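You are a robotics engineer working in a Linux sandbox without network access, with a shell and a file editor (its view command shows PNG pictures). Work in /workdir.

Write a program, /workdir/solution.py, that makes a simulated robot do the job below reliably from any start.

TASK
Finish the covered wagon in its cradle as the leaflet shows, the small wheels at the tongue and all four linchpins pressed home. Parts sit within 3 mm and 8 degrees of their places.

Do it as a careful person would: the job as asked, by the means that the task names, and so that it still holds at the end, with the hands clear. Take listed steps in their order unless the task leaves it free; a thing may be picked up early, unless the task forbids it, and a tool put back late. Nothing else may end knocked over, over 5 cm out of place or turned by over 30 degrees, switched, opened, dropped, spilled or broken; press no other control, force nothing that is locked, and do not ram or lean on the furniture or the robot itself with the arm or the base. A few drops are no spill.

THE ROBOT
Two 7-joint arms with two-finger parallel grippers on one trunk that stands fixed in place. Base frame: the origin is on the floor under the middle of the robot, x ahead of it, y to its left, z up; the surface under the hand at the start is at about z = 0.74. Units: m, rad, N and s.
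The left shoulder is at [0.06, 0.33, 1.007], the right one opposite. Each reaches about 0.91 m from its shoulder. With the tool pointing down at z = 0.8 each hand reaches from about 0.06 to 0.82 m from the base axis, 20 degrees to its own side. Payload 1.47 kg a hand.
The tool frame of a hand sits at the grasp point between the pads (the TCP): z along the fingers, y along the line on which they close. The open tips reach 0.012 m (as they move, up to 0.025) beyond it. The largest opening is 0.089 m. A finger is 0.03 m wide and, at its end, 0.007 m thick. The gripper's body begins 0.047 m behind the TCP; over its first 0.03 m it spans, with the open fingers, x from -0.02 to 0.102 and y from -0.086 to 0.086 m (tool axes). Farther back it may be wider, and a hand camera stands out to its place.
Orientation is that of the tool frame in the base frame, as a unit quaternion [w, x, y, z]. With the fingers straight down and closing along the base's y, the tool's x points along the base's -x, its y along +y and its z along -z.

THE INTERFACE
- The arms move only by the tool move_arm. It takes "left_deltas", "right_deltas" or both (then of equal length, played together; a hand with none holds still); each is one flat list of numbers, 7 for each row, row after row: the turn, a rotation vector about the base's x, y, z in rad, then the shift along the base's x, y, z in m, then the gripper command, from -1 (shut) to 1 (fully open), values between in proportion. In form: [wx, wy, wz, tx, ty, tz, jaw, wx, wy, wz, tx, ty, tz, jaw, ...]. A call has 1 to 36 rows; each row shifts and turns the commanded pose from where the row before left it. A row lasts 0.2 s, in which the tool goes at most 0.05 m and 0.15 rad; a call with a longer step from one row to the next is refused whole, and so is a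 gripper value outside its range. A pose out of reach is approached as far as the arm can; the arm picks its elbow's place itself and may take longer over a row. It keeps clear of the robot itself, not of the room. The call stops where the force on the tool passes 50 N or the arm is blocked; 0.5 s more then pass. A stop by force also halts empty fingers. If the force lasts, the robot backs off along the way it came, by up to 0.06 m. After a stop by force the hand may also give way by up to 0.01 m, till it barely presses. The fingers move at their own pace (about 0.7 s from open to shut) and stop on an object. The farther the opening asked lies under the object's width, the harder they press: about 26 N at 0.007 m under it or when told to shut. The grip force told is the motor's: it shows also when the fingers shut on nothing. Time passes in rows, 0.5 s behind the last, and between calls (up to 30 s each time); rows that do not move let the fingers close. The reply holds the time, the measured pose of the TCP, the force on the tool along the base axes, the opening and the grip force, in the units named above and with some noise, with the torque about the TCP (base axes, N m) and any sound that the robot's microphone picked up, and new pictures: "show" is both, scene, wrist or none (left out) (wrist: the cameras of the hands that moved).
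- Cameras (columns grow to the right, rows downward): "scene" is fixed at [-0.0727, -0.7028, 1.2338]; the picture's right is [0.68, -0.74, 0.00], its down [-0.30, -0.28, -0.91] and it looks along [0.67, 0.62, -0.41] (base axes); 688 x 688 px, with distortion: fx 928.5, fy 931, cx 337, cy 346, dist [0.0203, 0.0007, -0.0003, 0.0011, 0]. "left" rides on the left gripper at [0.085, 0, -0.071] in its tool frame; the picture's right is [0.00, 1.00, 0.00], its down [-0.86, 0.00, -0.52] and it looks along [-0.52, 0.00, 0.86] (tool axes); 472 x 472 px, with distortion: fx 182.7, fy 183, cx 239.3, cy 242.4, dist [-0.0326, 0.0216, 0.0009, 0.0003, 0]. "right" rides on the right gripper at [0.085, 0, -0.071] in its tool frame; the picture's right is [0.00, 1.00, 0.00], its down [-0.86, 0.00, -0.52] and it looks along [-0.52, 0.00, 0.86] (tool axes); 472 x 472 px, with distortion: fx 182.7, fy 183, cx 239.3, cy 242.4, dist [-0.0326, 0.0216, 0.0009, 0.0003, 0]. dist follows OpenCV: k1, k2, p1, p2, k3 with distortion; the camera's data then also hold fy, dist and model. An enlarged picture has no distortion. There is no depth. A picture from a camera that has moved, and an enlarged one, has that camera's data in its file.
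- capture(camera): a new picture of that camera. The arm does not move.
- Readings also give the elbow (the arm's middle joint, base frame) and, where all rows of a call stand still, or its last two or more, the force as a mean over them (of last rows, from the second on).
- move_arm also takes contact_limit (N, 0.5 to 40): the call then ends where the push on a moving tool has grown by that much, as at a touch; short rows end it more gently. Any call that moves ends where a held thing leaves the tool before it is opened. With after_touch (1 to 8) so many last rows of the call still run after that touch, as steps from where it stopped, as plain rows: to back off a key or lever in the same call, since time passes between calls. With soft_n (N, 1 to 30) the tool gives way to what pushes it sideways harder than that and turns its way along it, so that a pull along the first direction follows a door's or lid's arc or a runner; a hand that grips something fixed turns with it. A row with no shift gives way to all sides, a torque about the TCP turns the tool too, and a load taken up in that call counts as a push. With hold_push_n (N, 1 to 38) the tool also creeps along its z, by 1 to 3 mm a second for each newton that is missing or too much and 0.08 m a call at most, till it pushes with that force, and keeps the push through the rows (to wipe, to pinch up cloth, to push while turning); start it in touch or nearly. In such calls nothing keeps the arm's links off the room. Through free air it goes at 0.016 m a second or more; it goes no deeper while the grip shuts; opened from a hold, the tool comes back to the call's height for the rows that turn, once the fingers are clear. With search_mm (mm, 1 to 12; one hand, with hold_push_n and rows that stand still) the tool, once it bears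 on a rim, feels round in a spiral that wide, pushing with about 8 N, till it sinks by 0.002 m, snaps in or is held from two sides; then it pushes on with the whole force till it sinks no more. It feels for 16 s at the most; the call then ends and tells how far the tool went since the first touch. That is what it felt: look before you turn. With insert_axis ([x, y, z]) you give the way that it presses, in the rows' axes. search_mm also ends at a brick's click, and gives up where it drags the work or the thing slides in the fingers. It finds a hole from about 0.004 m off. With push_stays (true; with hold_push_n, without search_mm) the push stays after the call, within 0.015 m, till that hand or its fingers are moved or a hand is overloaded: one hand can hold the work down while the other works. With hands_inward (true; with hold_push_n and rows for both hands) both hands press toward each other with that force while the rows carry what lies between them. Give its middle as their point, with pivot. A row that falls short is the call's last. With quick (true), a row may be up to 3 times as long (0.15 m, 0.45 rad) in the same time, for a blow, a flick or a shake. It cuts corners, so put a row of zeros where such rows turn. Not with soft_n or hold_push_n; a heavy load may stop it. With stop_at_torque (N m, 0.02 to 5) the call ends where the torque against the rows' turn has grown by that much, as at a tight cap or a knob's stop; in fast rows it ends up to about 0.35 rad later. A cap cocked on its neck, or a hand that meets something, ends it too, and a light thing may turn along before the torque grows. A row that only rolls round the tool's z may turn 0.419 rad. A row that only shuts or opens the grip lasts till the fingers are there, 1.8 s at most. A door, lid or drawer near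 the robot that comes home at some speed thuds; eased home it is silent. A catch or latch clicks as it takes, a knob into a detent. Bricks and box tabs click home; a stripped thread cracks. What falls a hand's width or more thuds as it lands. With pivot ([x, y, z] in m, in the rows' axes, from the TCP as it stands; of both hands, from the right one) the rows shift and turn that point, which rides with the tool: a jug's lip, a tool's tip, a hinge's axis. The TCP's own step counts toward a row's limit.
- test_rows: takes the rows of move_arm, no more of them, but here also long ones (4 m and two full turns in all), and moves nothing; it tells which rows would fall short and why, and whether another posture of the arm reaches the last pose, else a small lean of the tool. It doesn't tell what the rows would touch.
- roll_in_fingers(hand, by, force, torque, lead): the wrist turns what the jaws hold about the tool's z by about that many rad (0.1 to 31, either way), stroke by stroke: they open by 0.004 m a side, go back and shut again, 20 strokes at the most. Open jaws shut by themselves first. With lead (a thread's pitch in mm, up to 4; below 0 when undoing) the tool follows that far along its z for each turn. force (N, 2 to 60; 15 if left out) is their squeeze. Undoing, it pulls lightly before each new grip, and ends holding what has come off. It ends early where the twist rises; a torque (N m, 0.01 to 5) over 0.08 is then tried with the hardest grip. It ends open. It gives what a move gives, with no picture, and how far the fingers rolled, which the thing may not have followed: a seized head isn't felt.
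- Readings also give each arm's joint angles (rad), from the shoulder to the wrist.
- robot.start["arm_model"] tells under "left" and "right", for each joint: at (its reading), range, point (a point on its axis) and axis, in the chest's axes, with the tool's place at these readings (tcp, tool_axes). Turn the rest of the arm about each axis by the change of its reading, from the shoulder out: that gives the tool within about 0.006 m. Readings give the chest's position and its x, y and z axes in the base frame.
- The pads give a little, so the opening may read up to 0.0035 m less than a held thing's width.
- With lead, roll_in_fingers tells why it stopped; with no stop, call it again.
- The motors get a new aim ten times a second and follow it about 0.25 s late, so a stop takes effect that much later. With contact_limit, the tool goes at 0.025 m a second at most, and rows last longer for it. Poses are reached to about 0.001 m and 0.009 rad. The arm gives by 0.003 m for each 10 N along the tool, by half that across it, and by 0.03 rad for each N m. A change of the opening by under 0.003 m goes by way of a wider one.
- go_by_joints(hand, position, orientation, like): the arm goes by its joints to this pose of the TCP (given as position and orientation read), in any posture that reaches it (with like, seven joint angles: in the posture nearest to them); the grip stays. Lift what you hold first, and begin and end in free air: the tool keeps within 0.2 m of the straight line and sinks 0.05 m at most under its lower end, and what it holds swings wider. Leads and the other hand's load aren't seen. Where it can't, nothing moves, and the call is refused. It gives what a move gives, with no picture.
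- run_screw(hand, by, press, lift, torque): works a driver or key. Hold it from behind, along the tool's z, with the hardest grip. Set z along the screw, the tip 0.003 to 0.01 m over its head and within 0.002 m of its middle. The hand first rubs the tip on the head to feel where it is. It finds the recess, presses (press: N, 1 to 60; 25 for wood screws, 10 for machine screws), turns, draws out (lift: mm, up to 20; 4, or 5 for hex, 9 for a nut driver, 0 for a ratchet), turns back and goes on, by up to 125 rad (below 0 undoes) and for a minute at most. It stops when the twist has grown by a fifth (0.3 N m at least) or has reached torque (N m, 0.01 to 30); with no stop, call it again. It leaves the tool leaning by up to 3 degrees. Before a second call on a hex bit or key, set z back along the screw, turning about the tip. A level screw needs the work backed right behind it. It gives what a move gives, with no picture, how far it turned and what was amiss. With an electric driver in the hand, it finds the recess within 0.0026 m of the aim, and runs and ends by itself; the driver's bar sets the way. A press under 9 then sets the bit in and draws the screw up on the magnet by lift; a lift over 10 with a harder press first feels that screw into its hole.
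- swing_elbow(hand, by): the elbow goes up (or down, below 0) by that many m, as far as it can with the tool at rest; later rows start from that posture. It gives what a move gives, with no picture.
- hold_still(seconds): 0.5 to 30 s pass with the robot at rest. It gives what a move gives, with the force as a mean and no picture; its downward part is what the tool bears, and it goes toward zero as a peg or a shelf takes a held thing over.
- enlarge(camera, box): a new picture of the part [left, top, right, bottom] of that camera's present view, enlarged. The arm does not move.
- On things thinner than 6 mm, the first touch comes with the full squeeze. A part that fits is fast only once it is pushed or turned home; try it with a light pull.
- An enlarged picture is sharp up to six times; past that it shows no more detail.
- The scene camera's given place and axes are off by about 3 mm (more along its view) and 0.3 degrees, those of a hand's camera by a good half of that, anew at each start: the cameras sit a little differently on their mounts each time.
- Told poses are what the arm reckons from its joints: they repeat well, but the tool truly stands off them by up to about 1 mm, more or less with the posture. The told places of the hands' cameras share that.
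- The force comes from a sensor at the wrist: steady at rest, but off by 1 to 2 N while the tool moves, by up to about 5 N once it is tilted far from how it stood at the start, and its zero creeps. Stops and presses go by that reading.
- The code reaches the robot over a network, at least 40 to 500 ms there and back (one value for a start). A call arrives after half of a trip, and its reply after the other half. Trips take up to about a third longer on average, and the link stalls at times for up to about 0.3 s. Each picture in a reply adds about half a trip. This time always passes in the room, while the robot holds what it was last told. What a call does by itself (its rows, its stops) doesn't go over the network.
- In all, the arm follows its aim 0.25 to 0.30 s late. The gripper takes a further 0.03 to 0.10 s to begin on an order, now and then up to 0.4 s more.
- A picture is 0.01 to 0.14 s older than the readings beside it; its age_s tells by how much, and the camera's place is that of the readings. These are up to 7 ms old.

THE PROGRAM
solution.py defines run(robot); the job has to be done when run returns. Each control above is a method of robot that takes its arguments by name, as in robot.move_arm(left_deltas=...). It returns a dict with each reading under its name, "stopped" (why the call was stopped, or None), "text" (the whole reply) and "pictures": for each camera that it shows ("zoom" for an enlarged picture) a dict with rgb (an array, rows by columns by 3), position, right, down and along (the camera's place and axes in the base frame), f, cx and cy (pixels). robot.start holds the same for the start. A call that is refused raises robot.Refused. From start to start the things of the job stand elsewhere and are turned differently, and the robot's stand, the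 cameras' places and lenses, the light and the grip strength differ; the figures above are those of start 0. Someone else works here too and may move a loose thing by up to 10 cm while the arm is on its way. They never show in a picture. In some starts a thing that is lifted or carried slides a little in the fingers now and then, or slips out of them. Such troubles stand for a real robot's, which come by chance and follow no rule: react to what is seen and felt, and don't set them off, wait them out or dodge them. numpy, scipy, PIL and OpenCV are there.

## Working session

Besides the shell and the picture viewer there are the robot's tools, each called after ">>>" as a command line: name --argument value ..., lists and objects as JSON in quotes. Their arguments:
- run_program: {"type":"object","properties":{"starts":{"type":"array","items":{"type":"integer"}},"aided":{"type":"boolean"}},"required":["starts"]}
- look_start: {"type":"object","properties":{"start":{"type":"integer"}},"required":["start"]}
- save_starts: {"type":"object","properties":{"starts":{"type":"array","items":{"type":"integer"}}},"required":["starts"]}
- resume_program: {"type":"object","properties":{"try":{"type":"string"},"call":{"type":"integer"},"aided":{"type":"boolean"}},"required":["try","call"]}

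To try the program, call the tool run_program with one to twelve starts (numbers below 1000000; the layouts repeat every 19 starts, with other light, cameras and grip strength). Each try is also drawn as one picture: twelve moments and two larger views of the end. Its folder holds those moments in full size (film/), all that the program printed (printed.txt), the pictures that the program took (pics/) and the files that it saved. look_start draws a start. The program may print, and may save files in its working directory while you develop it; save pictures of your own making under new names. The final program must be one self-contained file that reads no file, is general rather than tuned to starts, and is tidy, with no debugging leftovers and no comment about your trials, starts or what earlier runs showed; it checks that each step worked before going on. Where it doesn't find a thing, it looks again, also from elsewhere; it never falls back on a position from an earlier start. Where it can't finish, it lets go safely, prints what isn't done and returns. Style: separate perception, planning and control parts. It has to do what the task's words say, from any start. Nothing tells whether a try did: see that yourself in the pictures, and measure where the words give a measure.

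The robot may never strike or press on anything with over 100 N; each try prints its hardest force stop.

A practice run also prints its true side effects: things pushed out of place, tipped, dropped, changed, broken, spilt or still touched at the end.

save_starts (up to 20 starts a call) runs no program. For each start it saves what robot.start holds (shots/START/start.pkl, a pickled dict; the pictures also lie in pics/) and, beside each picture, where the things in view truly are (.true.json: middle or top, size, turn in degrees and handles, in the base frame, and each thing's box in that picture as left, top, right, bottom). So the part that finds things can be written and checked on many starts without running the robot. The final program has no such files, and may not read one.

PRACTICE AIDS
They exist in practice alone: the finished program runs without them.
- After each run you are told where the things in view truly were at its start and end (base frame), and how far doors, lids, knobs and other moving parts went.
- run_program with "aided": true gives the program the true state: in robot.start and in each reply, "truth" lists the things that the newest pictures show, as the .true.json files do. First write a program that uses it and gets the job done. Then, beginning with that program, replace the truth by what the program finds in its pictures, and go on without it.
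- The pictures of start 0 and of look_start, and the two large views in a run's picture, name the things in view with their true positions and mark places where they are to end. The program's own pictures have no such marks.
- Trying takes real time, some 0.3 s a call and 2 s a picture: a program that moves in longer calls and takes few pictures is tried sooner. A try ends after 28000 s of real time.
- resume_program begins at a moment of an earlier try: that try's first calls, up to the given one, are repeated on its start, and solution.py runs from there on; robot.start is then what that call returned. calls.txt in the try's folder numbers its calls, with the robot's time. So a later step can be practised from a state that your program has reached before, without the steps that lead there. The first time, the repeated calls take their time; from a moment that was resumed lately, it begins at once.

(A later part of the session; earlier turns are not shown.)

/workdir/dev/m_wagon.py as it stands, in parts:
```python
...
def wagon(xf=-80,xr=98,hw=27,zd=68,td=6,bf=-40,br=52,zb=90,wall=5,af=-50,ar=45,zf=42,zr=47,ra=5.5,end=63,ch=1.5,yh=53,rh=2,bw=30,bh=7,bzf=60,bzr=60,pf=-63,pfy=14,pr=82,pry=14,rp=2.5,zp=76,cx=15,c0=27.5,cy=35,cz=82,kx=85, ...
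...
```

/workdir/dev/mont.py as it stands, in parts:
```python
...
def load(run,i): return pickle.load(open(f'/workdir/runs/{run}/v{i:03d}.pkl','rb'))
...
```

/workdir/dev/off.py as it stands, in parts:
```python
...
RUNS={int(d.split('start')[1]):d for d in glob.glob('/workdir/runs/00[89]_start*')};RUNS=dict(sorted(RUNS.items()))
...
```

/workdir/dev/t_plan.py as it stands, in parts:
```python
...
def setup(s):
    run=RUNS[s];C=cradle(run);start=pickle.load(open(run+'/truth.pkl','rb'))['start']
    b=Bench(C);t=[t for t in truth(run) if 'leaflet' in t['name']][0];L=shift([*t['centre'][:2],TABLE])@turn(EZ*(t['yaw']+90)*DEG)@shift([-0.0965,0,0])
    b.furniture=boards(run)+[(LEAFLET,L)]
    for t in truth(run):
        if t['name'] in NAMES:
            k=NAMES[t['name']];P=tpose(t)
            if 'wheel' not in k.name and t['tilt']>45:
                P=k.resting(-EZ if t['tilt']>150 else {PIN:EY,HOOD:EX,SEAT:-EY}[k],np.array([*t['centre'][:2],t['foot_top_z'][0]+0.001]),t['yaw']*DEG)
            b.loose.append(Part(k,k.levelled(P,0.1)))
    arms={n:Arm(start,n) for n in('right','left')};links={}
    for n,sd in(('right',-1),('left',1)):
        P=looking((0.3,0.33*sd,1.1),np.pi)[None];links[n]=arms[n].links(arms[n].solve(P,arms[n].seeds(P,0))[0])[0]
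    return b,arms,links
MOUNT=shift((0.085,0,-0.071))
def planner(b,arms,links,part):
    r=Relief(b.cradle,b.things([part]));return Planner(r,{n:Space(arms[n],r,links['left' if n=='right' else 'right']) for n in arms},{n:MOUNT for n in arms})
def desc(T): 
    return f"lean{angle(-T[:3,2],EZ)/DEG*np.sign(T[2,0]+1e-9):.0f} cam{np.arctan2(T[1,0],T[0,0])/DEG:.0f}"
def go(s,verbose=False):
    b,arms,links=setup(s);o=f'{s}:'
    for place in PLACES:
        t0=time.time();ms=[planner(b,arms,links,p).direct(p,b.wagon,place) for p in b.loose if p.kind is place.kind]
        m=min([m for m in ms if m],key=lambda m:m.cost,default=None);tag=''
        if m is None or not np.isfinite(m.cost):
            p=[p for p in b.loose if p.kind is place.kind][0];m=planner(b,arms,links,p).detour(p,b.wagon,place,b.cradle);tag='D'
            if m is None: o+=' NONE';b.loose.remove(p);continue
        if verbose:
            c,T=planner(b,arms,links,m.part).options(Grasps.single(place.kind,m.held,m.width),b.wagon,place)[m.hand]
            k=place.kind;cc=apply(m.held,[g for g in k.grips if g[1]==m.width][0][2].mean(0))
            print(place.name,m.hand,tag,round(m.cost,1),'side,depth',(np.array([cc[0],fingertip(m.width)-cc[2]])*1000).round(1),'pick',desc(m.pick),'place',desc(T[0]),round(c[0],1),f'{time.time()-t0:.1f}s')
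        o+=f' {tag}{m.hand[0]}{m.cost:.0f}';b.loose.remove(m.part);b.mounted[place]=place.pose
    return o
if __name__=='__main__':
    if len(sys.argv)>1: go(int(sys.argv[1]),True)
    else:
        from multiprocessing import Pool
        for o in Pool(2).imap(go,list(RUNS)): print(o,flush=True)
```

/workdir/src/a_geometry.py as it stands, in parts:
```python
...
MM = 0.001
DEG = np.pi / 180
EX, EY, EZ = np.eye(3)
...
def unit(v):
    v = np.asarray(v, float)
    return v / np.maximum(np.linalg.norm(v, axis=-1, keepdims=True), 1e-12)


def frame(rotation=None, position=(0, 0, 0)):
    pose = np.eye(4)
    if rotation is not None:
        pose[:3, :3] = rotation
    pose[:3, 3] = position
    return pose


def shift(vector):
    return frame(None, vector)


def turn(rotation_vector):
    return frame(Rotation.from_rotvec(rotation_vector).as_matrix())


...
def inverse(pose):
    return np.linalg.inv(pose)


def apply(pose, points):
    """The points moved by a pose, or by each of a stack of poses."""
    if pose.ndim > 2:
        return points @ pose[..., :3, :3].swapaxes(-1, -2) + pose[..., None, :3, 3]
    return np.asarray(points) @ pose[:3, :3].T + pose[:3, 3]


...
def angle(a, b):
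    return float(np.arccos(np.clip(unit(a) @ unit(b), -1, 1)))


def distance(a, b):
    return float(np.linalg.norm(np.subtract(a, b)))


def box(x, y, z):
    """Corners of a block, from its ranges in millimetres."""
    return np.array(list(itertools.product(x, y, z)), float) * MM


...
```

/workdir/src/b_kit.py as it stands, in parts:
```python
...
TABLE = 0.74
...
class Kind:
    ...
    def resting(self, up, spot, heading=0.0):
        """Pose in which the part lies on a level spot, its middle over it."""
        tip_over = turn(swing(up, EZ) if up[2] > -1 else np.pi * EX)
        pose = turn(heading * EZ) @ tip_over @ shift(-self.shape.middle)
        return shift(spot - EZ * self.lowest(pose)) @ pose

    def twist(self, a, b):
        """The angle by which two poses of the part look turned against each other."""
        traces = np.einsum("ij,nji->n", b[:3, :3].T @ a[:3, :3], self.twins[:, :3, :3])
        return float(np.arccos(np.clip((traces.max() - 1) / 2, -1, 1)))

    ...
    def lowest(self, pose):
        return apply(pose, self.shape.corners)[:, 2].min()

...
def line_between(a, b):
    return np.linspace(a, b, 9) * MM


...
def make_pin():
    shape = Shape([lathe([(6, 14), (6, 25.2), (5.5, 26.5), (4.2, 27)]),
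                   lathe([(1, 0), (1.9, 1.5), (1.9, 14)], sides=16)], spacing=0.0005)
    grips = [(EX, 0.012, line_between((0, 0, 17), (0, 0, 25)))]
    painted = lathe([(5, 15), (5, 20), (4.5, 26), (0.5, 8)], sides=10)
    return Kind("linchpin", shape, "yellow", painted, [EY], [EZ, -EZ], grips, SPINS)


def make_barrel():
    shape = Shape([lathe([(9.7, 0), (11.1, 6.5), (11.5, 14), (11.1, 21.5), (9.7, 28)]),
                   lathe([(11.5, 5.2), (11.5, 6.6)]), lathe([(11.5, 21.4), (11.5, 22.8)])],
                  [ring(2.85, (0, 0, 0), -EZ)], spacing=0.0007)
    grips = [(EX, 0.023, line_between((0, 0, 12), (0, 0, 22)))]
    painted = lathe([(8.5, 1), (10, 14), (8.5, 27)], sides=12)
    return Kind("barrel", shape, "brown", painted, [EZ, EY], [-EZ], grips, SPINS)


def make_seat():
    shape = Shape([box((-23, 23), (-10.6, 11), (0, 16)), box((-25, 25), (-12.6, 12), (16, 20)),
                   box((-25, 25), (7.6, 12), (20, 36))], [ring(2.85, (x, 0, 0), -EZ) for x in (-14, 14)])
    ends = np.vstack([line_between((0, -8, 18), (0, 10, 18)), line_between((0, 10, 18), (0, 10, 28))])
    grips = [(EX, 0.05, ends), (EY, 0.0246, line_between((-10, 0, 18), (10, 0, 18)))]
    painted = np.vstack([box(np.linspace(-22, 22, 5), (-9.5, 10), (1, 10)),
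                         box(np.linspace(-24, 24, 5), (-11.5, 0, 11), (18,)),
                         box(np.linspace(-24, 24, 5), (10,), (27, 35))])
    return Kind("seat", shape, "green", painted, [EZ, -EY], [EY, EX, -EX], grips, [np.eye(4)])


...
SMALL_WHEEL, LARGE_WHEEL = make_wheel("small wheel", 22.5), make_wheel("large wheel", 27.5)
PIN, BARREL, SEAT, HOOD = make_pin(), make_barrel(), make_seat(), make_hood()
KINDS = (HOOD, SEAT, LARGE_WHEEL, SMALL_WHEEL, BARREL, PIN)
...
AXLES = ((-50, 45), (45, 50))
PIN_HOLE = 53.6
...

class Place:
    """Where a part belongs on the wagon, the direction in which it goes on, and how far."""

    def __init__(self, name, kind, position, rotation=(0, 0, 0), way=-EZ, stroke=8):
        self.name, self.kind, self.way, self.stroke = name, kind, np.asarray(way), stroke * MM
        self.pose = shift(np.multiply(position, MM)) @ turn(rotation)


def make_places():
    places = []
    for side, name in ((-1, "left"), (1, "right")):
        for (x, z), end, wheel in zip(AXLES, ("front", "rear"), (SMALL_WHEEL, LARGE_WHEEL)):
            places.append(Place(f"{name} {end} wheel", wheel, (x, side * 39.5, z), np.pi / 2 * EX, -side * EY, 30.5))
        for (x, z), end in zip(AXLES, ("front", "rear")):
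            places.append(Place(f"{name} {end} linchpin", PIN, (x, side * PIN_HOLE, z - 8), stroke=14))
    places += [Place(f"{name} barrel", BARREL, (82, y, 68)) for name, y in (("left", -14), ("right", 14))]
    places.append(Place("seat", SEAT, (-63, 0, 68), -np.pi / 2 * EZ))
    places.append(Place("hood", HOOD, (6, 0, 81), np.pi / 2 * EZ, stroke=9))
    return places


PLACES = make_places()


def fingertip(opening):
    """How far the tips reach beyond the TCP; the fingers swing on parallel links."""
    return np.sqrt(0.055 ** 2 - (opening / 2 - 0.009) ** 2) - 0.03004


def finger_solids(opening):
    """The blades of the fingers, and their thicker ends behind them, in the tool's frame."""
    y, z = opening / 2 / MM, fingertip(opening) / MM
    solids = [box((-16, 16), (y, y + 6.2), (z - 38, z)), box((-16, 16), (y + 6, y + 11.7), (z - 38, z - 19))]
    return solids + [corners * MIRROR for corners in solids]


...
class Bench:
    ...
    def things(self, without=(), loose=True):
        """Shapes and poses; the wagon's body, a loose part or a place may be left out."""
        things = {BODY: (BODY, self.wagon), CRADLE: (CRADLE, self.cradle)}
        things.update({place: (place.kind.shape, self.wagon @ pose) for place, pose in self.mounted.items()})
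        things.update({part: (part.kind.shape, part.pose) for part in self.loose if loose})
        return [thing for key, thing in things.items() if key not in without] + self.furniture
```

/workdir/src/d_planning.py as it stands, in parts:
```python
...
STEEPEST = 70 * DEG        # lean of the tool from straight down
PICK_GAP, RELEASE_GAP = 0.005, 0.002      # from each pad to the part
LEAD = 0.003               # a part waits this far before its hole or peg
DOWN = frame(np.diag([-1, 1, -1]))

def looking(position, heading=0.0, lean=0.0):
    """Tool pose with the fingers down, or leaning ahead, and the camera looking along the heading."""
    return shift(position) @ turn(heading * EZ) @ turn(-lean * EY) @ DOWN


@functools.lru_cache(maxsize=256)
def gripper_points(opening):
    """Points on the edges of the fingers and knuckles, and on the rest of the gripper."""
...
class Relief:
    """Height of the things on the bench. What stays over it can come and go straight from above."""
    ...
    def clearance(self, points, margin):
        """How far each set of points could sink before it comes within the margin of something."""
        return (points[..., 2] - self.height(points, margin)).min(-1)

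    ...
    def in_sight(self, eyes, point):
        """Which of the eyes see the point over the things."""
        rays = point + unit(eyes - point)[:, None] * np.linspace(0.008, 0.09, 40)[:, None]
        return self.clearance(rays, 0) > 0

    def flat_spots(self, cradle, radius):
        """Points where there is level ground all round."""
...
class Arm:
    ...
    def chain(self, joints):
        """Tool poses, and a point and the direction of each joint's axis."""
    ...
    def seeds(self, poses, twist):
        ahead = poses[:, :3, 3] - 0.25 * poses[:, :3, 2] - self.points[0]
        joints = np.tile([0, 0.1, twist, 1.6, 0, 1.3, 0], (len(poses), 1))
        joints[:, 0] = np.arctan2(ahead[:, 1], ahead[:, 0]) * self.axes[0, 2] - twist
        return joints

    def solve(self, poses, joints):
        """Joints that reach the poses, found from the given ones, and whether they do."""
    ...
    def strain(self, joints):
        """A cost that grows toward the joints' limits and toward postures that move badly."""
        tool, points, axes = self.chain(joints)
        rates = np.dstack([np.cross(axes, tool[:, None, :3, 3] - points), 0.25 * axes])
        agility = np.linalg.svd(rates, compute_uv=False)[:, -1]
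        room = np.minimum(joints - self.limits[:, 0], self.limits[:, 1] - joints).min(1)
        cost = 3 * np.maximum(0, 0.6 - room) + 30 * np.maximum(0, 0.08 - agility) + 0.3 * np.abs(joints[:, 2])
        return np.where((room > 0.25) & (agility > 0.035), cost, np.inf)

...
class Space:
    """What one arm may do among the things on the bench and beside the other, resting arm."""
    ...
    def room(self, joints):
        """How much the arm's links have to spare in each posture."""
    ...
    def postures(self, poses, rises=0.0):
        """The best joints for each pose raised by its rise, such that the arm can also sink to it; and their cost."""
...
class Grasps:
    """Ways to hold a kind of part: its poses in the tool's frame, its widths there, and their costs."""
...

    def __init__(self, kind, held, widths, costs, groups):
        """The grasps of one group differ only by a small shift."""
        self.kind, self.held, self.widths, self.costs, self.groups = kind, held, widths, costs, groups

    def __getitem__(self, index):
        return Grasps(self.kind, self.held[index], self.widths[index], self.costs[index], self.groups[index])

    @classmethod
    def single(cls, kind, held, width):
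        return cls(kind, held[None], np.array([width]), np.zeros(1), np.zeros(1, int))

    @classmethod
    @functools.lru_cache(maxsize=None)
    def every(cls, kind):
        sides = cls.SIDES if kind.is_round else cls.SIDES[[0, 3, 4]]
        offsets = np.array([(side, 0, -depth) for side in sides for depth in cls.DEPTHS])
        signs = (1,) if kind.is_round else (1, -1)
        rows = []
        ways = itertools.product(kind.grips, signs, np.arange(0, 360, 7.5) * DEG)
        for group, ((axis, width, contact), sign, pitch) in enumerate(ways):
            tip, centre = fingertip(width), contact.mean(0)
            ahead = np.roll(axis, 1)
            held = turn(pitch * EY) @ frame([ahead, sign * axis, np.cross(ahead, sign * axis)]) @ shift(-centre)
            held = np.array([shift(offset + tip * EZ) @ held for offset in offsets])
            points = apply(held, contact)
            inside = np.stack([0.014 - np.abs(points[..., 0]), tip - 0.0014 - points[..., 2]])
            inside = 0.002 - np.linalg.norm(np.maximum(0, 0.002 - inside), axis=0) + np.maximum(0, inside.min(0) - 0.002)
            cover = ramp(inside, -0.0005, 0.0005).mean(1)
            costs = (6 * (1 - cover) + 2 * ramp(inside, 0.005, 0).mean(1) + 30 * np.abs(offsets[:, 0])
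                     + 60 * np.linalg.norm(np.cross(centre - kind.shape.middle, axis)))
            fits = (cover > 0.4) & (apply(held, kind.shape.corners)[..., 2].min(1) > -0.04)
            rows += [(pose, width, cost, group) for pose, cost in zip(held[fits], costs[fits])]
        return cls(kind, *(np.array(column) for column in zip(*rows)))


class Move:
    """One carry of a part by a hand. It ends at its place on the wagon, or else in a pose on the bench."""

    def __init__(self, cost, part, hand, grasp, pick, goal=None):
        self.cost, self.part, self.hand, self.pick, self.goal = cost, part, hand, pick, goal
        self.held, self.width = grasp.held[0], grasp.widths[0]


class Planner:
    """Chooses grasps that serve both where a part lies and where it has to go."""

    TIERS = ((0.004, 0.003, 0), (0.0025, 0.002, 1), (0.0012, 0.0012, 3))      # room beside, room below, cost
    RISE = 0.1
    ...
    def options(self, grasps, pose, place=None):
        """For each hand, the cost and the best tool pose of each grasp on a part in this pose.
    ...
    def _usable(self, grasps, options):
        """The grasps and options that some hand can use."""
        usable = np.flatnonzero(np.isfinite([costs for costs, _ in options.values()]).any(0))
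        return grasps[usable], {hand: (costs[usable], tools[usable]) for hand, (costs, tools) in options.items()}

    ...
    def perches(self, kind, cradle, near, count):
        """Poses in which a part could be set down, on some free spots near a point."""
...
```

```bash
cd /workdir/dev; cat > t_dbg.py <<'E'
from t_plan import *
b,arms,links=setup(4);p=[p for p in b.loose if p.kind is SEAT][0];P=planner(b,arms,links,p);print(arms['left'].limits.T,arms['left'].points[0])
sp=P.spaces['left'];A=sp.arm
def show(T):
    out=[]
    for tw in A.TWISTS[:1]:
        q,ok=A.solve(T[None],A.seeds(T[None],tw));tool,pts,axes=A.chain(q);r=np.dstack([np.cross(axes,tool[:,None,:3,3]-pts),0.25*axes])
        out+=[ok[0],q[0],'ag',np.linalg.svd(r,compute_uv=False)[0,-1].round(3),'room',sp.room(q)[0].round(3),A.strain(q)[0].round(1)]
    print(T[:3,3],*out)
for x in(0.24,0.3,0.36):
  for h in(0,180): show(looking((x,0.31,0.77),h*DEG))
for z in(0.8,0.86,0.9):
  for l in(0,15): show(shift((0.745,0.0,z))@turn(-EY*l*DEG)@looking((0,0,0),-90*DEG))
E
python3 t_dbg.py
```

```text
[[-3.05 -2.02 -3.05 -0.05 -3.05 -1.66 -3.05]
 [ 3.05  2.06  3.05  3.16  3.05  3.11  3.05]] [0.06 0.33 1.01]
[0.24 0.31 0.77] True [ 0.11 -0.66  0.    3.26 -0.    0.54 -3.03] ag 0.062 room -0.065 inf
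[0.24 0.31 0.77] True [ 0.11 -0.66  0.    3.26 -0.    0.54  0.11] ag 0.062 room -0.065 inf
[0.3  0.31 0.77] True [ 0.08 -0.31  0.    3.05 -0.    0.4  -3.06] ag 0.083 room -0.005 inf
[0.3  0.31 0.77] True [ 0.08 -0.31  0.    3.05 -0.    0.4   0.08] ag 0.083 room -0.005 inf
[0.36 0.31 0.77] True [ 0.07 -0.1   0.    2.85 -0.    0.39 -3.07] ag 0.068 room 0.055 inf
[0.36 0.31 0.77] True [ 0.07 -0.1   0.    2.85 -0.    0.39  0.07] ag 0.068 room 0.055 1.2
[0.74 0.   0.8 ] False [0.45 1.18 0.   0.7  0.   1.22 2.02] ag 0.027 room 0.133 inf
[0.74 0.   0.8 ] True [ 0.48  1.1   0.    0.89 -0.15  0.92  2.13] ag 0.045 room 0.132 1.1
[0.74 0.   0.86] False [0.45 1.14 0.   0.61 0.   1.36 2.02] ag 0.019 room 0.19 inf
[0.74 0.   0.86] True [ 0.48  1.04  0.    0.83 -0.14  1.04  2.11] ag 0.039 room 0.192 1.2
[0.74 0.   0.9 ] False [0.45 1.11 0.   0.55 0.   1.44 2.02] ag 0.013 room 0.209 inf
[0.74 0.   0.9 ] True [ 0.48  1.03  0.    0.74 -0.13  1.14  2.09] ag 0.031 room 0.214 inf
```

```bash
cd /workdir/dev; cat > t_dbg.py <<'E'
from t_plan import *
b,arms,links=setup(12);p=[p for p in b.loose if p.kind is BARREL][1];P=planner(b,arms,links,p);G=Grasps.every(BARREL);print(p.pose)
first,starts=P._usable(G,P.options(G,p.pose));print(np.unique([round(angle(-T[:3,2],EZ)/DEG) for T in starts['right'][1]],return_counts=True))
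for q in P.perches(BARREL,b.cradle,p.centre,1):
    o=P.options(first,q);print(q[:3,3],q[:3,2],{h:int(np.isfinite(c).sum()) for h,(c,_) in o.items()},{h:int(np.isfinite(c).sum()) for h,(c,_) in P.options(G,q).items()})
A=arms['left']
for x,z,l in((0.3,1.1,0),(0.28,1.32,0),(0.35,1.35,30),(0.35,1.4,60)):
    T=looking((x,0.33,z),np.pi,-l*DEG)[None];q,ok=A.solve(T,A.seeds(T,0));print(ok,q,A.links(q)[0][[0,5]].ravel())
E
python3 t_dbg.py
```

```text
[[-0.83  0.56  0.    0.44]
 [ 0.56  0.83  0.   -0.21]
 [-0.    0.   -1.    0.77]
 [ 0.    0.    0.    1.  ]]
(array([ 0,  7, 15, 22, 23, 30, 37, 38, 45, 52, 60, 68]), array([52, 90, 64, 18, 30, 42, 19, 19, 19, 18, 20, 21]))
[ 0.44 -0.19  0.74] [0. 0. 1.] {'right': 0, 'left': 0} {'right': 669, 'left': 669}
[ 0.44 -0.18  0.75] [ 0. -1.  0.] {'right': 0, 'left': 0} {'right': 701, 'left': 379}
[ 0.43 -0.19  0.75] [ 0.71 -0.71  0.  ] {'right': 0, 'left': 0} {'right': 630, 'left': 501}
[ 0.43 -0.19  0.75] [ 1. -0.  0.] {'right': 0, 'left': 0} {'right': 492, 'left': 355}
[ 0.43 -0.2   0.75] [0.71 0.71 0.  ] {'right': 0, 'left': 0} {'right': 562, 'left': 271}
[ 0.44 -0.21  0.75] [0. 1. 0.] {'right': 0, 'left': 0} {'right': 688, 'left': 378}
[ 0.45 -0.2   0.75] [-0.71  0.71  0.  ] {'right': 0, 'left': 0} {'right': 627, 'left': 501}
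[ 0.45 -0.19  0.75] [-1.  0.  0.] {'right': 0, 'left': 0} {'right': 471, 'left': 355}
[ 0.45 -0.19  0.75] [-0.71 -0.71  0.  ] {'right': 0, 'left': 0} {'right': 554, 'left': 280}
[ True] [[-0.   -0.8   0.    2.31 -0.    1.63 -0.  ]] [-0.11  0.33  1.25  0.22  0.33  1.35]
[ True] [[-0.   -0.44  0.    1.35 -0.    2.24 -0.  ]] [-0.02  0.33  1.29  0.2   0.33  1.57]
[ True] [[-0.   -0.67  0.    1.64  0.    1.64 -0.  ]] [-0.08  0.33  1.27  0.16  0.33  1.53]
[ True] [[-0.   -0.98  0.    2.01  0.    1.07 -0.  ]] [-0.15  0.33  1.21  0.1   0.33  1.46]
```

```bash
cd /workdir; python3 - <<'E'
p='src/b_kit.py';s=open(p).read()
s=s.replace('''    grips = [(EX, 0.023, line_between((0, 0, 12), (0, 0, 22)))]''','''    grips = [(EX, 0.023, line_between((0, 0, z), (0, 0, z + 9))) for z in (13.5, 5.5)]''')
s=s.replace('''line_between((0, 0, 17), (0, 0, 25))''','''line_between((0, 0, 17.5), (0, 0, 25))''')
old=s[s.index('class Place:'):s.index('PLACES = make_places()')]
s=s.replace(old,'''class Place:
    """Where a part belongs on the wagon, the direction in which it goes on, and how far.

    shorts: how far from home the part may be let go, to be pushed the rest of the way.
    """

    def __init__(self, name, kind, position, rotation=(0, 0, 0), way=-EZ, stroke=8, shorts=(0,)):
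        self.name, self.kind, self.way = name, kind, np.asarray(way)
        self.stroke, self.shorts = stroke * MM, np.multiply(shorts, MM)
        self.pose = shift(np.multiply(position, MM)) @ turn(rotation)

    def before(self, length):
        """The part's pose on the wagon at this distance from home."""
        return shift(-length * self.way) @ self.pose


def make_places():
    places = []
    for side, name in ((-1, "left"), (1, "right")):
        for (x, z), end, wheel in zip(AXLES, ("front", "rear"), (SMALL_WHEEL, LARGE_WHEEL)):
            places.append(Place(f"{name} {end} wheel", wheel, (x, side * 38, z), np.pi / 2 * EX, -side * EY, 32, (17,)))
        for (x, z), end in zip(AXLES, ("front", "rear")):
            places.append(Place(f"{name} {end} linchpin", PIN, (x, side * PIN_HOLE, z - 8), stroke=14, shorts=(0, 7)))
    places += [Place(f"{name} barrel", BARREL, (82, y, 68)) for name, y in (("left", -14), ("right", 14))]
    places.append(Place("seat", SEAT, (-63, 0, 68), -np.pi / 2 * EZ))
    places.append(Place("hood", HOOD, (6, 0, 81), np.pi / 2 * EZ, stroke=9))
    return places


''')
open(p,'w').write(s)

p='src/d_planning.py';s=open(p).read()
s=s.replace("(room > 0.25) & (agility > 0.035)","(room > 0.12) & (agility > 0.026)")
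s=s.replace('''@functools.lru_cache(maxsize=256)
def gripper_points''','''def withdrawn(tools, length):
    """Tool poses drawn back from what the fingers enclose: as nearly upward as the pads' plane allows."""
    closing = tools[..., :3, 1]
    poses = tools.copy()
    poses[..., :3, 3] += length * unit(EZ - closing * closing[..., 2:])
    return poses


@functools.lru_cache(maxsize=256)
def gripper_points''')
old=s[s.index('class Move:'):]
s=s.replace(old,'''    @classmethod
    def pushing(cls, kind):
        """Ways to push a part home: the shut fingertips on a pin's head, or a finger on either side of a hub."""
        held = []
        if kind is PIN:
            width = 0.0
            for pitch in np.arange(-3, 4) * 7.5 * DEG:
                tip = fingertip(width) + 0.0042 * abs(np.sin(pitch))
                held.append(shift(tip * EZ) @ turn(pitch * EY) @ DOWN @ turn(np.pi / 2 * EZ) @ shift(-0.027 * EZ))
        else:
            width = 0.016
            for side, (pitch, depth) in itertools.product((-1, 1), ((0, 0.006), (15 * DEG, 0), (30 * DEG, 0))):
                facing = frame([side * EZ, side * EX, EY])
                corner = (-side * 0.016, 0, fingertip(width) - depth)
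                held.append(shift(corner) @ turn(side * pitch * EY) @ facing @ shift(-0.007 * EZ))
        count = len(held)
        return cls(kind, np.array(held), np.full(count, width), np.zeros(count), np.arange(count))


class Move:
    """A carry of a part by one hand: to the wagon, where it is let go short of home, or to a perch on the bench."""

    def __init__(self, cost, part, hand, grasp, pick):
        self.cost, self.part, self.hand, self.pick = cost, part, hand, pick
        self.held, self.width = grasp.held[0], grasp.widths[0]
        self.short, self.perch = 0.0, None


def cheapest(moves):
    return min((move for move in moves if move and np.isfinite(move.cost)), key=lambda move: move.cost, default=None)


class Planner:
    """Chooses grasps that serve both where a part lies and where it has to go."""

    TIERS = ((0.004, 0.003, 0), (0.0025, 0.002, 1), (0.0012, 0.0012, 3))      # room beside, room below, cost
    RISE = 0.06

    def __init__(self, bench, relief, spaces):
        """The relief leaves the part out. The spaces are those of the hands, in the order of preference."""
        self.bench, self.relief, self.spaces = bench, relief, spaces

    def _crowding(self, tools, width, gap):
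        """The cost of the narrowness round the gripper at each tool pose."""
        fingers, rest = gripper_points(round(width + 2 * gap, 3))
        tips = np.vstack([*finger_solids(width), *finger_solids(width + 2 * gap)])
        fingers = np.vstack([fingers, tips])
        costs = np.full(len(tools), np.inf)
        passed = np.flatnonzero(self.relief.clearance(apply(tools, tips), 0.0012) > 0.0012)
        for chunk in np.array_split(passed, len(passed) // 2000 + 1):
            chunk = chunk[self.relief.clearance(apply(tools[chunk], rest), 0.012) > 0.005]
            placed = apply(tools[chunk], fingers)
            for beside, below, cost in self.TIERS:
                clear = self.relief.clearance(placed, beside) > below
                costs[chunk[clear]] = cost
                chunk, placed = chunk[~clear], placed[~clear]
        return costs

    def options(self, grasps, pose, gap=PICK_GAP, entry=None):
        """For each hand, the cost and the best tool pose of each grasp on a part in this pose.

        The entry is the shift from this pose to where the part starts onto the wagon.
        """
        count = len(grasps.kind.twins)
        tools = ((pose @ grasps.kind.twins)[None] @ inverse(grasps.held)[:, None]).reshape(-1, 4, 4)
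        lean, cant = np.arccos(np.clip(-tools[:, 2, 2], -1, 1)), np.arcsin(np.minimum(1, np.abs(tools[:, 2, 1])))
        allowed = (lean < STEEPEST) & (cant < STEEPEST_CANT)
        costs = np.where(allowed, 2 * lean ** 2 + 5 * cant, np.inf)
        for width in np.unique(grasps.widths):
            chosen = np.flatnonzero(allowed & (np.repeat(grasps.widths, count) == width))
            crowding = self._crowding(tools[chosen], width, gap)
            canted = cant[chosen] > 3 * DEG
            crowding[canted] = np.maximum(crowding[canted], self._crowding(withdrawn(tools[chosen[canted]], 0.02), width, gap))
            if entry is not None and np.hypot(*entry[:2]) > 0.003:
                crowding = np.maximum(crowding, self._crowding(shift(entry) @ tools[chosen], width, gap))
            costs[chosen] += crowding
        chosen = np.flatnonzero(np.isfinite(costs))
        groups = (grasps.groups[:, None] * count + np.arange(count)).ravel()[chosen]
        _, first, member = np.unique(groups, return_index=True, return_inverse=True)
        samples = tools[chosen[first]]
        results = {}
        for rank, (hand, space) in enumerate(self.spaces.items()):
            total = costs.copy()
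            if len(chosen):
                extra = space.postures(samples, self.RISE)[1] + 0.3 * rank
                if entry is not None:
                    extra += 1.5 * ~self.relief.in_sight(apply(samples, EYE[None])[:, 0], pose[:3, 3] + entry)
                total[chosen] += extra[member]
            best = total.reshape(-1, count).argmin(1) + count * np.arange(len(grasps.held))
            results[hand] = total[best], tools[best]
        return results

    def onto(self, grasps, place, short):
        """The options for putting the part on the wagon."""
        entry = -self.bench.wagon[:3, :3] @ place.way * (place.stroke - short + LEAD)
        return self.options(grasps, self.bench.wagon @ place.before(short), RELEASE_GAP, entry)

    def push(self, place, short):
        """The best way to push a part home; its pick is the tool pose at the end of the push."""
        pushes = Grasps.pushing(place.kind)
        entry = -self.bench.wagon[:3, :3] @ place.way * (short + LEAD)
        options = self.options(pushes, self.bench.wagon @ place.pose, 0, entry)
        return self._carry(None, pushes, options, options)

    def _carry(self, part, grasps, starts, ends):
        """The cheapest move between two sets of options, or None."""
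        moves = []
        for hand in self.spaces if len(grasps.held) else ():
            costs = grasps.costs + starts[hand][0] + ends[hand][0]
            best = costs.argmin()
            moves.append(Move(costs[best], part, hand, grasps[[best]], starts[hand][1][best]))
        return cheapest(moves)

    @staticmethod
    def _usable(grasps, options):
        """The grasps that some hand can use, with their options."""
        usable = np.flatnonzero(np.isfinite([costs for costs, _ in options.values()]).any(0))
        return grasps[usable], {hand: (costs[usable], tools[usable]) for hand, (costs, tools) in options.items()}

    def direct(self, part, place):
        """The best move of the part to its place, or None."""
        every = Grasps.every(part.kind)
        grasps, starts = self._usable(every, self.options(every, part.pose))
        moves = []
        for extra, short in enumerate(place.shorts if len(grasps.held) else ()):
            move = self._carry(part, grasps, starts, self.onto(grasps, place, short))
            if move:
                move.cost, move.short = move.cost + 2 * extra, short
                moves.append(move)
        return cheapest(moves)

    def perches(self, kind, near):
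        """Poses in which a part could be let go, just over some free spots near a point."""
        spots, cradle = [], self.bench.cradle
        home = (near + (0.5, 0, TABLE)) / 2
        for room in (0.03, 0.015, 0.005):
            for spot in sorted(self.relief.flat_spots(cradle, kind.shape.radius + room), key=lambda s: distance(s, home)):
                if len(spots) < 3 and all(distance(spot, other) > 0.12 for other in spots):
                    spots.append(spot)
        poses = []
        for spot, up, heading in itertools.product(spots, kind.steady, np.arange(0, 360, 45) * DEG):
            pose = kind.resting(up, spot + 0.0015 * EZ, heading)
            if all(distance(pose[:3, 3], other[:3, 3]) > 0.09 or kind.twist(pose, other) > 0.1 for other in poses):
                poses.append(pose)
        return poses

    def detour(self, part, place):
        """The best move to a perch from which the part can go to its place, or None."""
        every = Grasps.every(part.kind)
        first, starts = self._usable(every, self.options(every, part.pose))
        second, ends = self._usable(every, self.onto(every, place, place.shorts[-1]))
        moves = []
        for pose in self.perches(part.kind, part.centre) if len(first.held) and len(second.held) else ():
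            move = self._carry(part, first, starts, self.options(first, pose, RELEASE_GAP))
            onward = move and self._carry(part, second, self.options(second, pose), ends)
            if onward:
                move.cost, move.perch = move.cost + onward.cost, pose
                moves.append(move)
        return cheapest(moves)
''').replace('''        return cls(kind, *(np.array(column) for column in zip(*rows)))


    @classmethod''','''        return cls(kind, *(np.array(column) for column in zip(*rows)))

    @classmethod''')
s=s.replace('''PICK_GAP, RELEASE''','''STEEPEST_CANT = 24 * DEG   # slope of the line on which the fingers close
EYE = np.array([0.085, 0, -0.071])      # about where the camera rides on the tool
PICK_GAP, RELEASE''')
open(p,'w').write(s)
p='dev/t_plan.py';s=open(p).read()
s=s.replace("(0.3,0.33*sd,1.1)","(0.28,0.33*sd,1.32)")
s=s[:s.index('MOUNT=')]+'''def planner(b,arms,links,part):
    r=Relief(b.cradle,b.things([part]));return Planner(b,r,{n:Space(arms[n],r,links['left' if n=='right' else 'right']) for n in arms})
def desc(T): 
    return f"lean{angle(-T[:3,2],EZ)/DEG*np.sign(T[2,0]+1e-9):.0f} cant{np.arcsin(T[2,1])/DEG:.0f} cam{np.arctan2(T[1,0],T[0,0])/DEG:.0f}"
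def go(s,verbose=False,odd=None):
    b,arms,links=setup(s);o=f'{s}:'
    if odd: odd(b)
    for place in PLACES:
        t0=time.time();m=cheapest([planner(b,arms,links,p).direct(p,place) for p in b.loose if p.kind is place.kind]);tag=''
        if m is None:
            p=[p for p in b.loose if p.kind is place.kind][0];m=planner(b,arms,links,p).detour(p,place);tag='D'
            if m is None: o+=' NONE';b.loose.remove(p);continue
        if verbose:
            c,T=planner(b,arms,links,m.part).onto(Grasps.single(place.kind,m.held,m.width),place,m.short)[m.hand]
            k=place.kind;cc=apply(m.held,[g for g in k.grips if g[1]==m.width][0][2].mean(0))
            print(place.name,m.hand,tag,round(m.cost,1),m.short,'side,depth',(np.array([cc[0],fingertip(m.width)-cc[2]])*1000).round(1),'pick',desc(m.pick),'place',desc(T[0]),round(c[0],1),f'{time.time()-t0:.1f}s')
        o+=f' {tag}{m.hand[0]}{m.cost:.0f}';b.loose.remove(m.part)
        if len(place.shorts)>1 or m.short:
            q=planner(b,arms,links,None).push(place,place.shorts[-1]);o+=('s' if m.short and place.kind is PIN else '')+('!' if q is None else f'+{q.cost/2:.0f}')
            if verbose and q: print('   push',q.hand,desc(q.pick),(q.pick[:3,3]-(b.wagon@place.pose)[:3,3])*1000)
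        b.mounted[place]=place.pose
    return o
if __name__=='__main__':
    if len(sys.argv)>1: go(int(sys.argv[1]),True)
    else:
        from multiprocessing import Pool
        for o in Pool(2).imap(go,list(RUNS)): print(o,flush=True)
'''
open(p,'w').write(s)
E
cd dev; export OMP_NUM_THREADS=1 OPENBLAS_NUM_THREADS=1; python3 t_plan.py 0; python3 t_plan.py
```

```text
left front wheel right  0.1 0.017 side,depth [4.  6.5] pick lean0 cant0 cam88 place lean0 cant0 cam90 0.0 1.7s
   push right lean0 cant0 cam-90 [  0.   -23.    18.95]
left rear wheel right  0.1 0.017 side,depth [4.  6.5] pick lean0 cant-0 cam-90 place lean0 cant0 cam90 0.0 1.9s
   push right lean0 cant0 cam-90 [  0.   -23.    18.95]
left front linchpin right  3.0 0.0 side,depth [-12.    4.5] pick lean0 cant0 cam-105 place lean0 cant0 cam-90 0.0 2.7s
   push right lean0 cant0 cam0 [ 0.    0.   51.22]
left rear linchpin right  3.0 0.0 side,depth [-12.    4.5] pick lean0 cant0 cam-143 place lean0 cant0 cam-90 0.0 1.7s
   push right lean0 cant0 cam0 [ 0.    0.   51.22]
right front wheel right  0.2 0.017 side,depth [-4.  9.] pick lean-7 cant0 cam-88 place lean-8 cant0 cam90 0.0 0.9s
   push right lean0 cant0 cam90 [ 0.   23.   18.95]
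right rear wheel left  0.7 0.017 side,depth [-4.   6.5] pick lean0 cant-0 cam-90 place lean0 cant0 cam90 0.3 1.0s
   push right lean0 cant0 cam90 [ 0.   23.   18.95]
right front linchpin right  3.6 0.0 side,depth [12.   4.5] pick lean0 cant0 cam67 place lean0 cant0 cam-90 0.0 1.2s
   push right lean0 cant0 cam0 [ 0.    0.   51.22]
right rear linchpin left  13.4 0.0 side,depth [13.5  3. ] pick lean-30 cant0 cam-102 place lean60 cant0 cam-90 5.5 0.4s
   push right lean7 cant0 cam0 [-3.23  0.   51.55]
left barrel right  0.3 0.0 side,depth [ 0. 13.] pick lean7 cant0 cam126 place lean7 cant0 cam15 0.0 3.7s
right barrel right  0.6 0.0 side,depth [0. 9.] pick lean7 cant0 cam69 place lean7 cant0 cam90 0.2 1.6s
seat right  1.2 0.0 side,depth [7. 9.] pick lean0 cant0 cam132 place lean0 cant0 cam0 0.0 0.4s
hood right  0.6 0.0 side,depth [0. 9.] pick lean-15 cant0 cam5 place lean-15 cant0 cam180 0.1 0.7s
0: r0+3 r0+3 r3+0 r3+0 r0+3 l1+3 r4+0 l13+0 r0 r1 r1 r1
1: r0+3 r0+3 r3+0 r3+0 r0+3 r0+3 l4+0 r5+0 r0 r1 r2 r0
3: r0+3 r0+3 r3+0 r3+0 r0+3 r0+3 r3+0 l4+0 r0 l1 r1 Dl7
4: r0+3 r0+3 r3+0 r3+0 r0+3 r0+3 r3+0 r4+0 r0 r0 NONE r2
5: r0+3 r0+3 r3+0 r3+0 r1+3 r0+3 r3+0 r3+0 r1 l1 r2 r0
6: r0+3 r0+3 r3+0 r3+0 r0+3 l1+3 l4+0 NONE r0 l1 l2 r0
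7: r0+3 r2+4 r3+0 r5+0 l1+3 l4! r4s+0 r11s+1 r1 l9 l3 r1
8: r0+3 r1+3 r3+0 r4+0 l1+3 l2+4 l4+0 l6+0 r1 r4 r1 r1
9: r0+3 r0+3 r3+0 r3+0 r1+3 r0+3 r4+0 l4+0 r0 r0 l2 r0
10: r0+3 r0+3 r3+0 r3+0 r1+3 l1+3 l4+0 l13+0 r0 l1 l2 r0
11: r0+3 r0+3 l4+0 l4+0 r0+3 r0+3 l4+0 NONE r0 r1 r1 r0
12: r0+3 r0+3 r3+0 r3+0 r0+3 l1+3 l4+0 r4+0 r0 Dr12 l2 r0
13: r0+3 r0+3 r3+0 r3+0 r0+3 r0+3 r5+0 NONE r0 r1 l2 r0
16: r0+3 r0+3 r3+0 r3+0 r0+3 r0+3 l4+0 r4+0 r0 r0 r2 r0
17: r0+3 r0+3 l4+0 r4+0 r0+3 l1+3 l4+0 r4+0 r0 r1 r1 r0
```

```bash
cd /workdir; python3 - <<'E'
p='src/b_kit.py';s=open(p).read()
s=s.replace("-side * EY, 32, (17,)))","-side * EY, 32, (14,)))")
s=s.replace('''    grips = [(EX, 0.012, line_between((0, 0, 17.5), (0, 0, 25)))]''','''    grips = [(EX, 0.012, line_between((0, 0, 17.5), (0, 0, 25))), (EX, 0.0038, line_between((0, 0, 2), (0, 0, 9)))]''')
s=s.replace('''    solids = [box((-16, 16), (y, y + 6.2), (z - 38, z)), box((-16, 16), (y + 6, y + 11.7), (z - 38, z - 19))]
''','''    blade = np.vstack([box((-x, x), (y, y + 6.2), (z - back,)) for x, back in ((16, 38), (16, 4), (15, 1.2), (12, 0))])
    solids = [blade, box((-16, 16), (y + 6, y + 11.7), (z - 38, z - 19))]
''')
open(p,'w').write(s)
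p='src/d_planning.py';s=open(p).read()
old=s[s.index('            inside = np.stack('):s.index('            cover = ramp')]
s=s.replace(old,'''            inside = np.minimum(0.014 - np.abs(points[..., 0]), tip - 0.0014 - points[..., 2])
''')
s=s.replace('''            fits = (cover > 0.4) & (apply(held, kind.shape.corners)[..., 2].min(1) > -0.04)
''','''            x, y, z = np.moveaxis(apply(held, kind.points), 2, 0)
            pinched = (np.abs(y) > width / 2 + 0.001) & (np.abs(x) < 0.0175) & (z < tip + 0.0015)
            fits = (cover > 0.4) & (z.min(1) > -0.04) & ~pinched.any(1)
''')
s=s.replace('''    def perches(self, kind, near):
        """Poses in which a part could be let go, just over some free spots near a point."""''','''    def perches(self, kind, near, drop):
        """Poses in which a part could be let go, this high over some free spots near a point."""''').replace("spot + 0.0015 * EZ, heading","spot + drop * EZ, heading")
old=s[s.index('        moves = []\n        for pose in self.perches('):]
s=s.replace(old,'''        moves = []
        for drop in DROPS if len(first.held) and len(second.held) else ():
            for pose in self.perches(part.kind, part.centre, drop):
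                move = self._carry(part, first, starts, self.options(first, pose, RELEASE_GAP))
                onward = move and self._carry(part, second, self.options(second, shift(-drop * EZ) @ pose), ends)
                if onward:
                    move.cost, move.perch = move.cost + onward.cost, pose
                    moves.append(move)
            if moves:
                break
        return cheapest(moves)
''')
s=s.replace('''DOWN = frame''','''DROPS = (0.0015, 0.005, 0.01)      # a part is let go as low over the bench as the fingers allow
DOWN = frame''')
open(p,'w').write(s)
p='dev/t_plan.py';s=open(p).read()
s=s.replace("t['foot_top_z'][0]+0.001]","0.749 if t['foot_top_z'][0]>0.745 else 0.74]")
open(p,'w').write(s)
E
cd dev; cat > t_dbg.py <<'E'
from t_plan import *
n=lambda o:{h:int(np.isfinite(c).sum()) for h,(c,_) in o.items()}
b,arms,links=setup(4);p=[p for p in b.loose if p.kind is SEAT][0];P=planner(b,arms,links,p);G=Grasps.every(SEAT);print(p.pose)
o=P.options(G,p.pose);print(n(o))
for h in o: print(h,set(desc(T) for c,T in zip(*o[h]) if np.isfinite(c)))
o=P.onto(G,PLACES[10],0);print(set(desc(T) for c,T in zip(*o['left']) if np.isfinite(c)))
for s in(6,13): go(s,True)
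E
python3 t_dbg.py | grep -v "push\|wheel\|barrel\|^hood"
```

```text
[[ 0.22 -0.   -0.97  0.32]
 [ 0.97  0.    0.22  0.31]
 [-0.   -1.    0.    0.75]
 [ 0.    0.    0.    1.  ]]
{'right': 14, 'left': 11}
right {'lean15 cant-0 cam167', 'lean22 cant-0 cam167', 'lean-15 cant0 cam-13', 'lean0 cant0 cam-13', 'lean-7 cant-0 cam167', 'lean0 cant-0 cam167', 'lean-8 cant0 cam-13', 'lean-23 cant0 cam-13', 'lean7 cant-0 cam167', 'lean7 cant0 cam-13'}
left {'lean15 cant-0 cam167', 'lean-15 cant0 cam-13', 'lean0 cant0 cam-13', 'lean0 cant-0 cam167', 'lean-8 cant0 cam-13', 'lean-23 cant0 cam-13', 'lean7 cant-0 cam167'}
{'lean15 cant0 cam-90', 'lean15 cant0 cam-180', 'lean-22 cant0 cam-90', 'lean-15 cant0 cam-90', 'lean30 cant0 cam90', 'lean23 cant0 cam-180', 'lean45 cant0 cam-180', 'lean30 cant0 cam-180', 'lean60 cant0 cam0', 'lean-30 cant0 cam-180', 'lean-15 cant0 cam-180', 'lean-15 cant0 cam90', 'lean0 cant0 cam0', 'lean0 cant0 cam-90', 'lean-45 cant0 cam90', 'lean-38 cant0 cam90', 'lean0 cant0 cam-180', 'lean-22 cant0 cam0', 'lean45 cant0 cam0', 'lean38 cant0 cam-180', 'lean7 cant0 cam90', 'lean-15 cant0 cam0', 'lean52 cant0 cam-180', 'lean-7 cant0 cam0', 'lean-38 cant0 cam-180', 'lean22 cant0 cam90', 'lean-30 cant0 cam0', 'lean0 cant0 cam90', 'lean-7 cant0 cam-180', 'lean22 cant0 cam-90', 'lean68 cant0 cam0', 'lean-22 cant0 cam-180', 'lean-30 cant0 cam-90', 'lean7 cant0 cam-90', 'lean-7 cant0 cam90', 'lean-38 cant0 cam-90', 'lean-60 cant0 cam-180', 'lean38 cant0 cam0', 'lean-30 cant0 cam90', 'lean37 cant0 cam-90', 'lean-7 cant0 cam-90', 'lean30 cant0 cam0', 'lean45 cant0 cam90', 'lean-22 cant0 cam90', 'lean15 cant0 cam0', 'lean7 cant0 cam-180', 'lean-45 cant0 cam-180', 'lean-68 cant0 cam-180', 'lean-52 cant0 cam-180', 'lean7 cant0 cam0', 'lean22 cant0 cam0', 'lean37 cant0 cam90',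 'lean45 cant0 cam-90', 'lean15 cant0 cam90', 'lean-45 cant0 cam-90', 'lean52 cant0 cam0', 'lean30 cant0 cam-90'}
left front linchpin right  2.7 0.0 side,depth [-10.5   6.5] pick lean-7 cant0 cam-73 place lean-7 cant0 cam-90 1.0 4.1s
left rear linchpin right  2.8 0.0 side,depth [-10.5   6.5] pick lean-7 cant0 cam90 place lean-7 cant0 cam-90 1.0 2.5s
right front linchpin left  3.3 0.0 side,depth [-10.5   6.5] pick lean-7 cant0 cam-53 place lean-7 cant0 cam90 1.3 1.5s
right rear linchpin left D 13.2 0.0 side,depth [-10.5   3. ] pick lean0 cant0 cam91 place lean-90 cant0 cam90 inf 2.3s
seat left  1.8 0.0 side,depth [7. 9.] pick lean0 cant0 cam39 place lean0 cant0 cam0 0.3 0.3s
left front linchpin right  2.7 0.0 side,depth [-10.5   6.5] pick lean-7 cant0 cam-51 place lean-7 cant0 cam-90 1.0 3.5s
left rear linchpin right  2.7 0.0 side,depth [-10.5   6.5] pick lean-7 cant0 cam-96 place lean-7 cant0 cam-90 1.0 2.0s
right front linchpin right  4.1 0.0 side,depth [-12.    4.5] pick lean15 cant0 cam-96 place lean15 cant0 cam90 0.1 1.4s
right rear linchpin right D 19.4 0.0 side,depth [-10.5   3. ] pick lean-30 cant-0 cam-91 place lean150 cant0 cam-90 inf 2.2s
seat left  1.8 0.0 side,depth [7. 9.] pick lean0 cant0 cam-17 place lean0 cant0 cam0 0.3 0.4s
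```

```bash
cd /workdir; python3 - <<'E'
p='src/b_kit.py';s=open(p).read()
old=s[s.index('    ends = np.vstack([line_between'):s.index('    painted = np.vstack([box(np.linspace(-22')]
s=s.replace(old,'''    ends = (((0, -8, 18), (0, 8, 18)), ((0, -12, 18), (0, -3, 18)), ((0, 10, 24), (0, 10, 35)))
    grips = [(EX, 0.05, line_between(*end)) for end in ends] + [(EY, 0.0246, line_between((-9, 0, 18), (9, 0, 18)))]
''')
open(p,'w').write(s)
E
cd dev; cat > t_odd.py <<'E'
from t_plan import *
def job(a):
    s,ki,ui,seed=a;k=KINDS[ki];rng=np.random.default_rng(seed)
    b,arms,links=setup(s);place=[p for p in PLACES if p.kind is k][-1]
    for p in PLACES[:PLACES.index(place)]: b.mounted[p]=p.pose;b.loose.remove([q for q in b.loose if q.kind is p.kind][0])
    p=[q for q in b.loose if q.kind is k][0];P=planner(b,arms,links,p);sp=P.relief.flat_spots(b.cradle,k.shape.radius+0.01)
    p.pose=k.resting(k.rests[ui],sp[rng.integers(len(sp))],rng.uniform(0,6.3));t0=time.time()
    m=P.direct(p,place);t=''
    if not m: m=P.detour(p,place);t='D'
    return (f"{t}{m.cost:.0f}"+('s' if m.short and k is PIN else '')+(f'^{(k.lowest(m.perch)-TABLE)*1e3%9:.0f}' if t else '') if m else 'NONE')+(f'({time.time()-t0:.0f}s)' if time.time()-t0>15 else '')
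if __name__=='__main__':
    from multiprocessing import Pool
    with Pool(2) as pool:
        for ki,k in enumerate(KINDS):
            for ui,u in enumerate(k.rests):
                print(k.name,u,*pool.map(job,[(s,ki,ui,s+ui) for s in(0,4,7,12)]),flush=True)
E
python3 t_odd.py
```

```text
hood [0. 0. 1.] 1 1 3 1
hood [0. 1. 0.] 4 4 4 4
hood [1. 0. 0.] D8^2 D7^2 D7^2 D9^2
hood [-0. -0. -1.] D8^2 D9^2 D9^2 D8^2
seat [0. 0. 1.] 1 1 1 1
seat [-0. -1. -0.] 4 5 6 D5^2
seat [0. 1. 0.] D5^2 5 NONE D5^2
seat [1. 0. 0.] 9 NONE D4^2 NONE
seat [-1. -0. -0.] 9 8 8 8
large wheel [0. 0. 1.] 6 6 7 6
large wheel [0. 1. 0.] 0 1 3 2
small wheel [0. 0. 1.] 6 7 6 6
small wheel [0. 1. 0.] 1 1 1 1
barrel [0. 0. 1.] 1 1 9 1
barrel [0. 1. 0.] D6^2 7 D8^2 9
barrel [-0. -0. -1.] D11^2 D11^2 NONE D12^2
linchpin [0. 1. 0.] 11 D13^2 12s 10
linchpin [0. 0. 1.] 3 3 7 4
linchpin [-0. -0. -1.] D18^2 D17^2 D17^2 D17^2
```

```bash
cd /workdir; grep -n "mean\|def up" -A3 dev/xlib.py | head -30; python3 - <<'E'
import pickle
s=pickle.load(open('/workdir/shots/0/start.pkl','rb'));print([k for k in s])
E
sed -n 5,9p runs/006_start0/calls.txt | cut -c1-300
```

```text
19:    def up(s,r):
20-        if 'left_position' in r: s.last=r
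21-        return r
22-    def say(s,h,tag=''):
['stopped', 'text', 'time_s', 'left_position', 'left_orientation', 'left_force', 'left_torque', 'left_grip_width', 'left_finger_force', 'left_joint angles', 'left_elbow', 'right_position', 'right_orientation', 'right_force', 'right_torque', 'right_grip_width', 'right_finger_force', 'right_joint angles', 'right_elbow', 'chest position', 'chest axes', 'pictures', 'arm_model']
5 12.9 s move_arm
6 14.7 s move_arm
7 16.1 s move_arm
8 16.4 s enlarge
9 17.8 s move_arm
```

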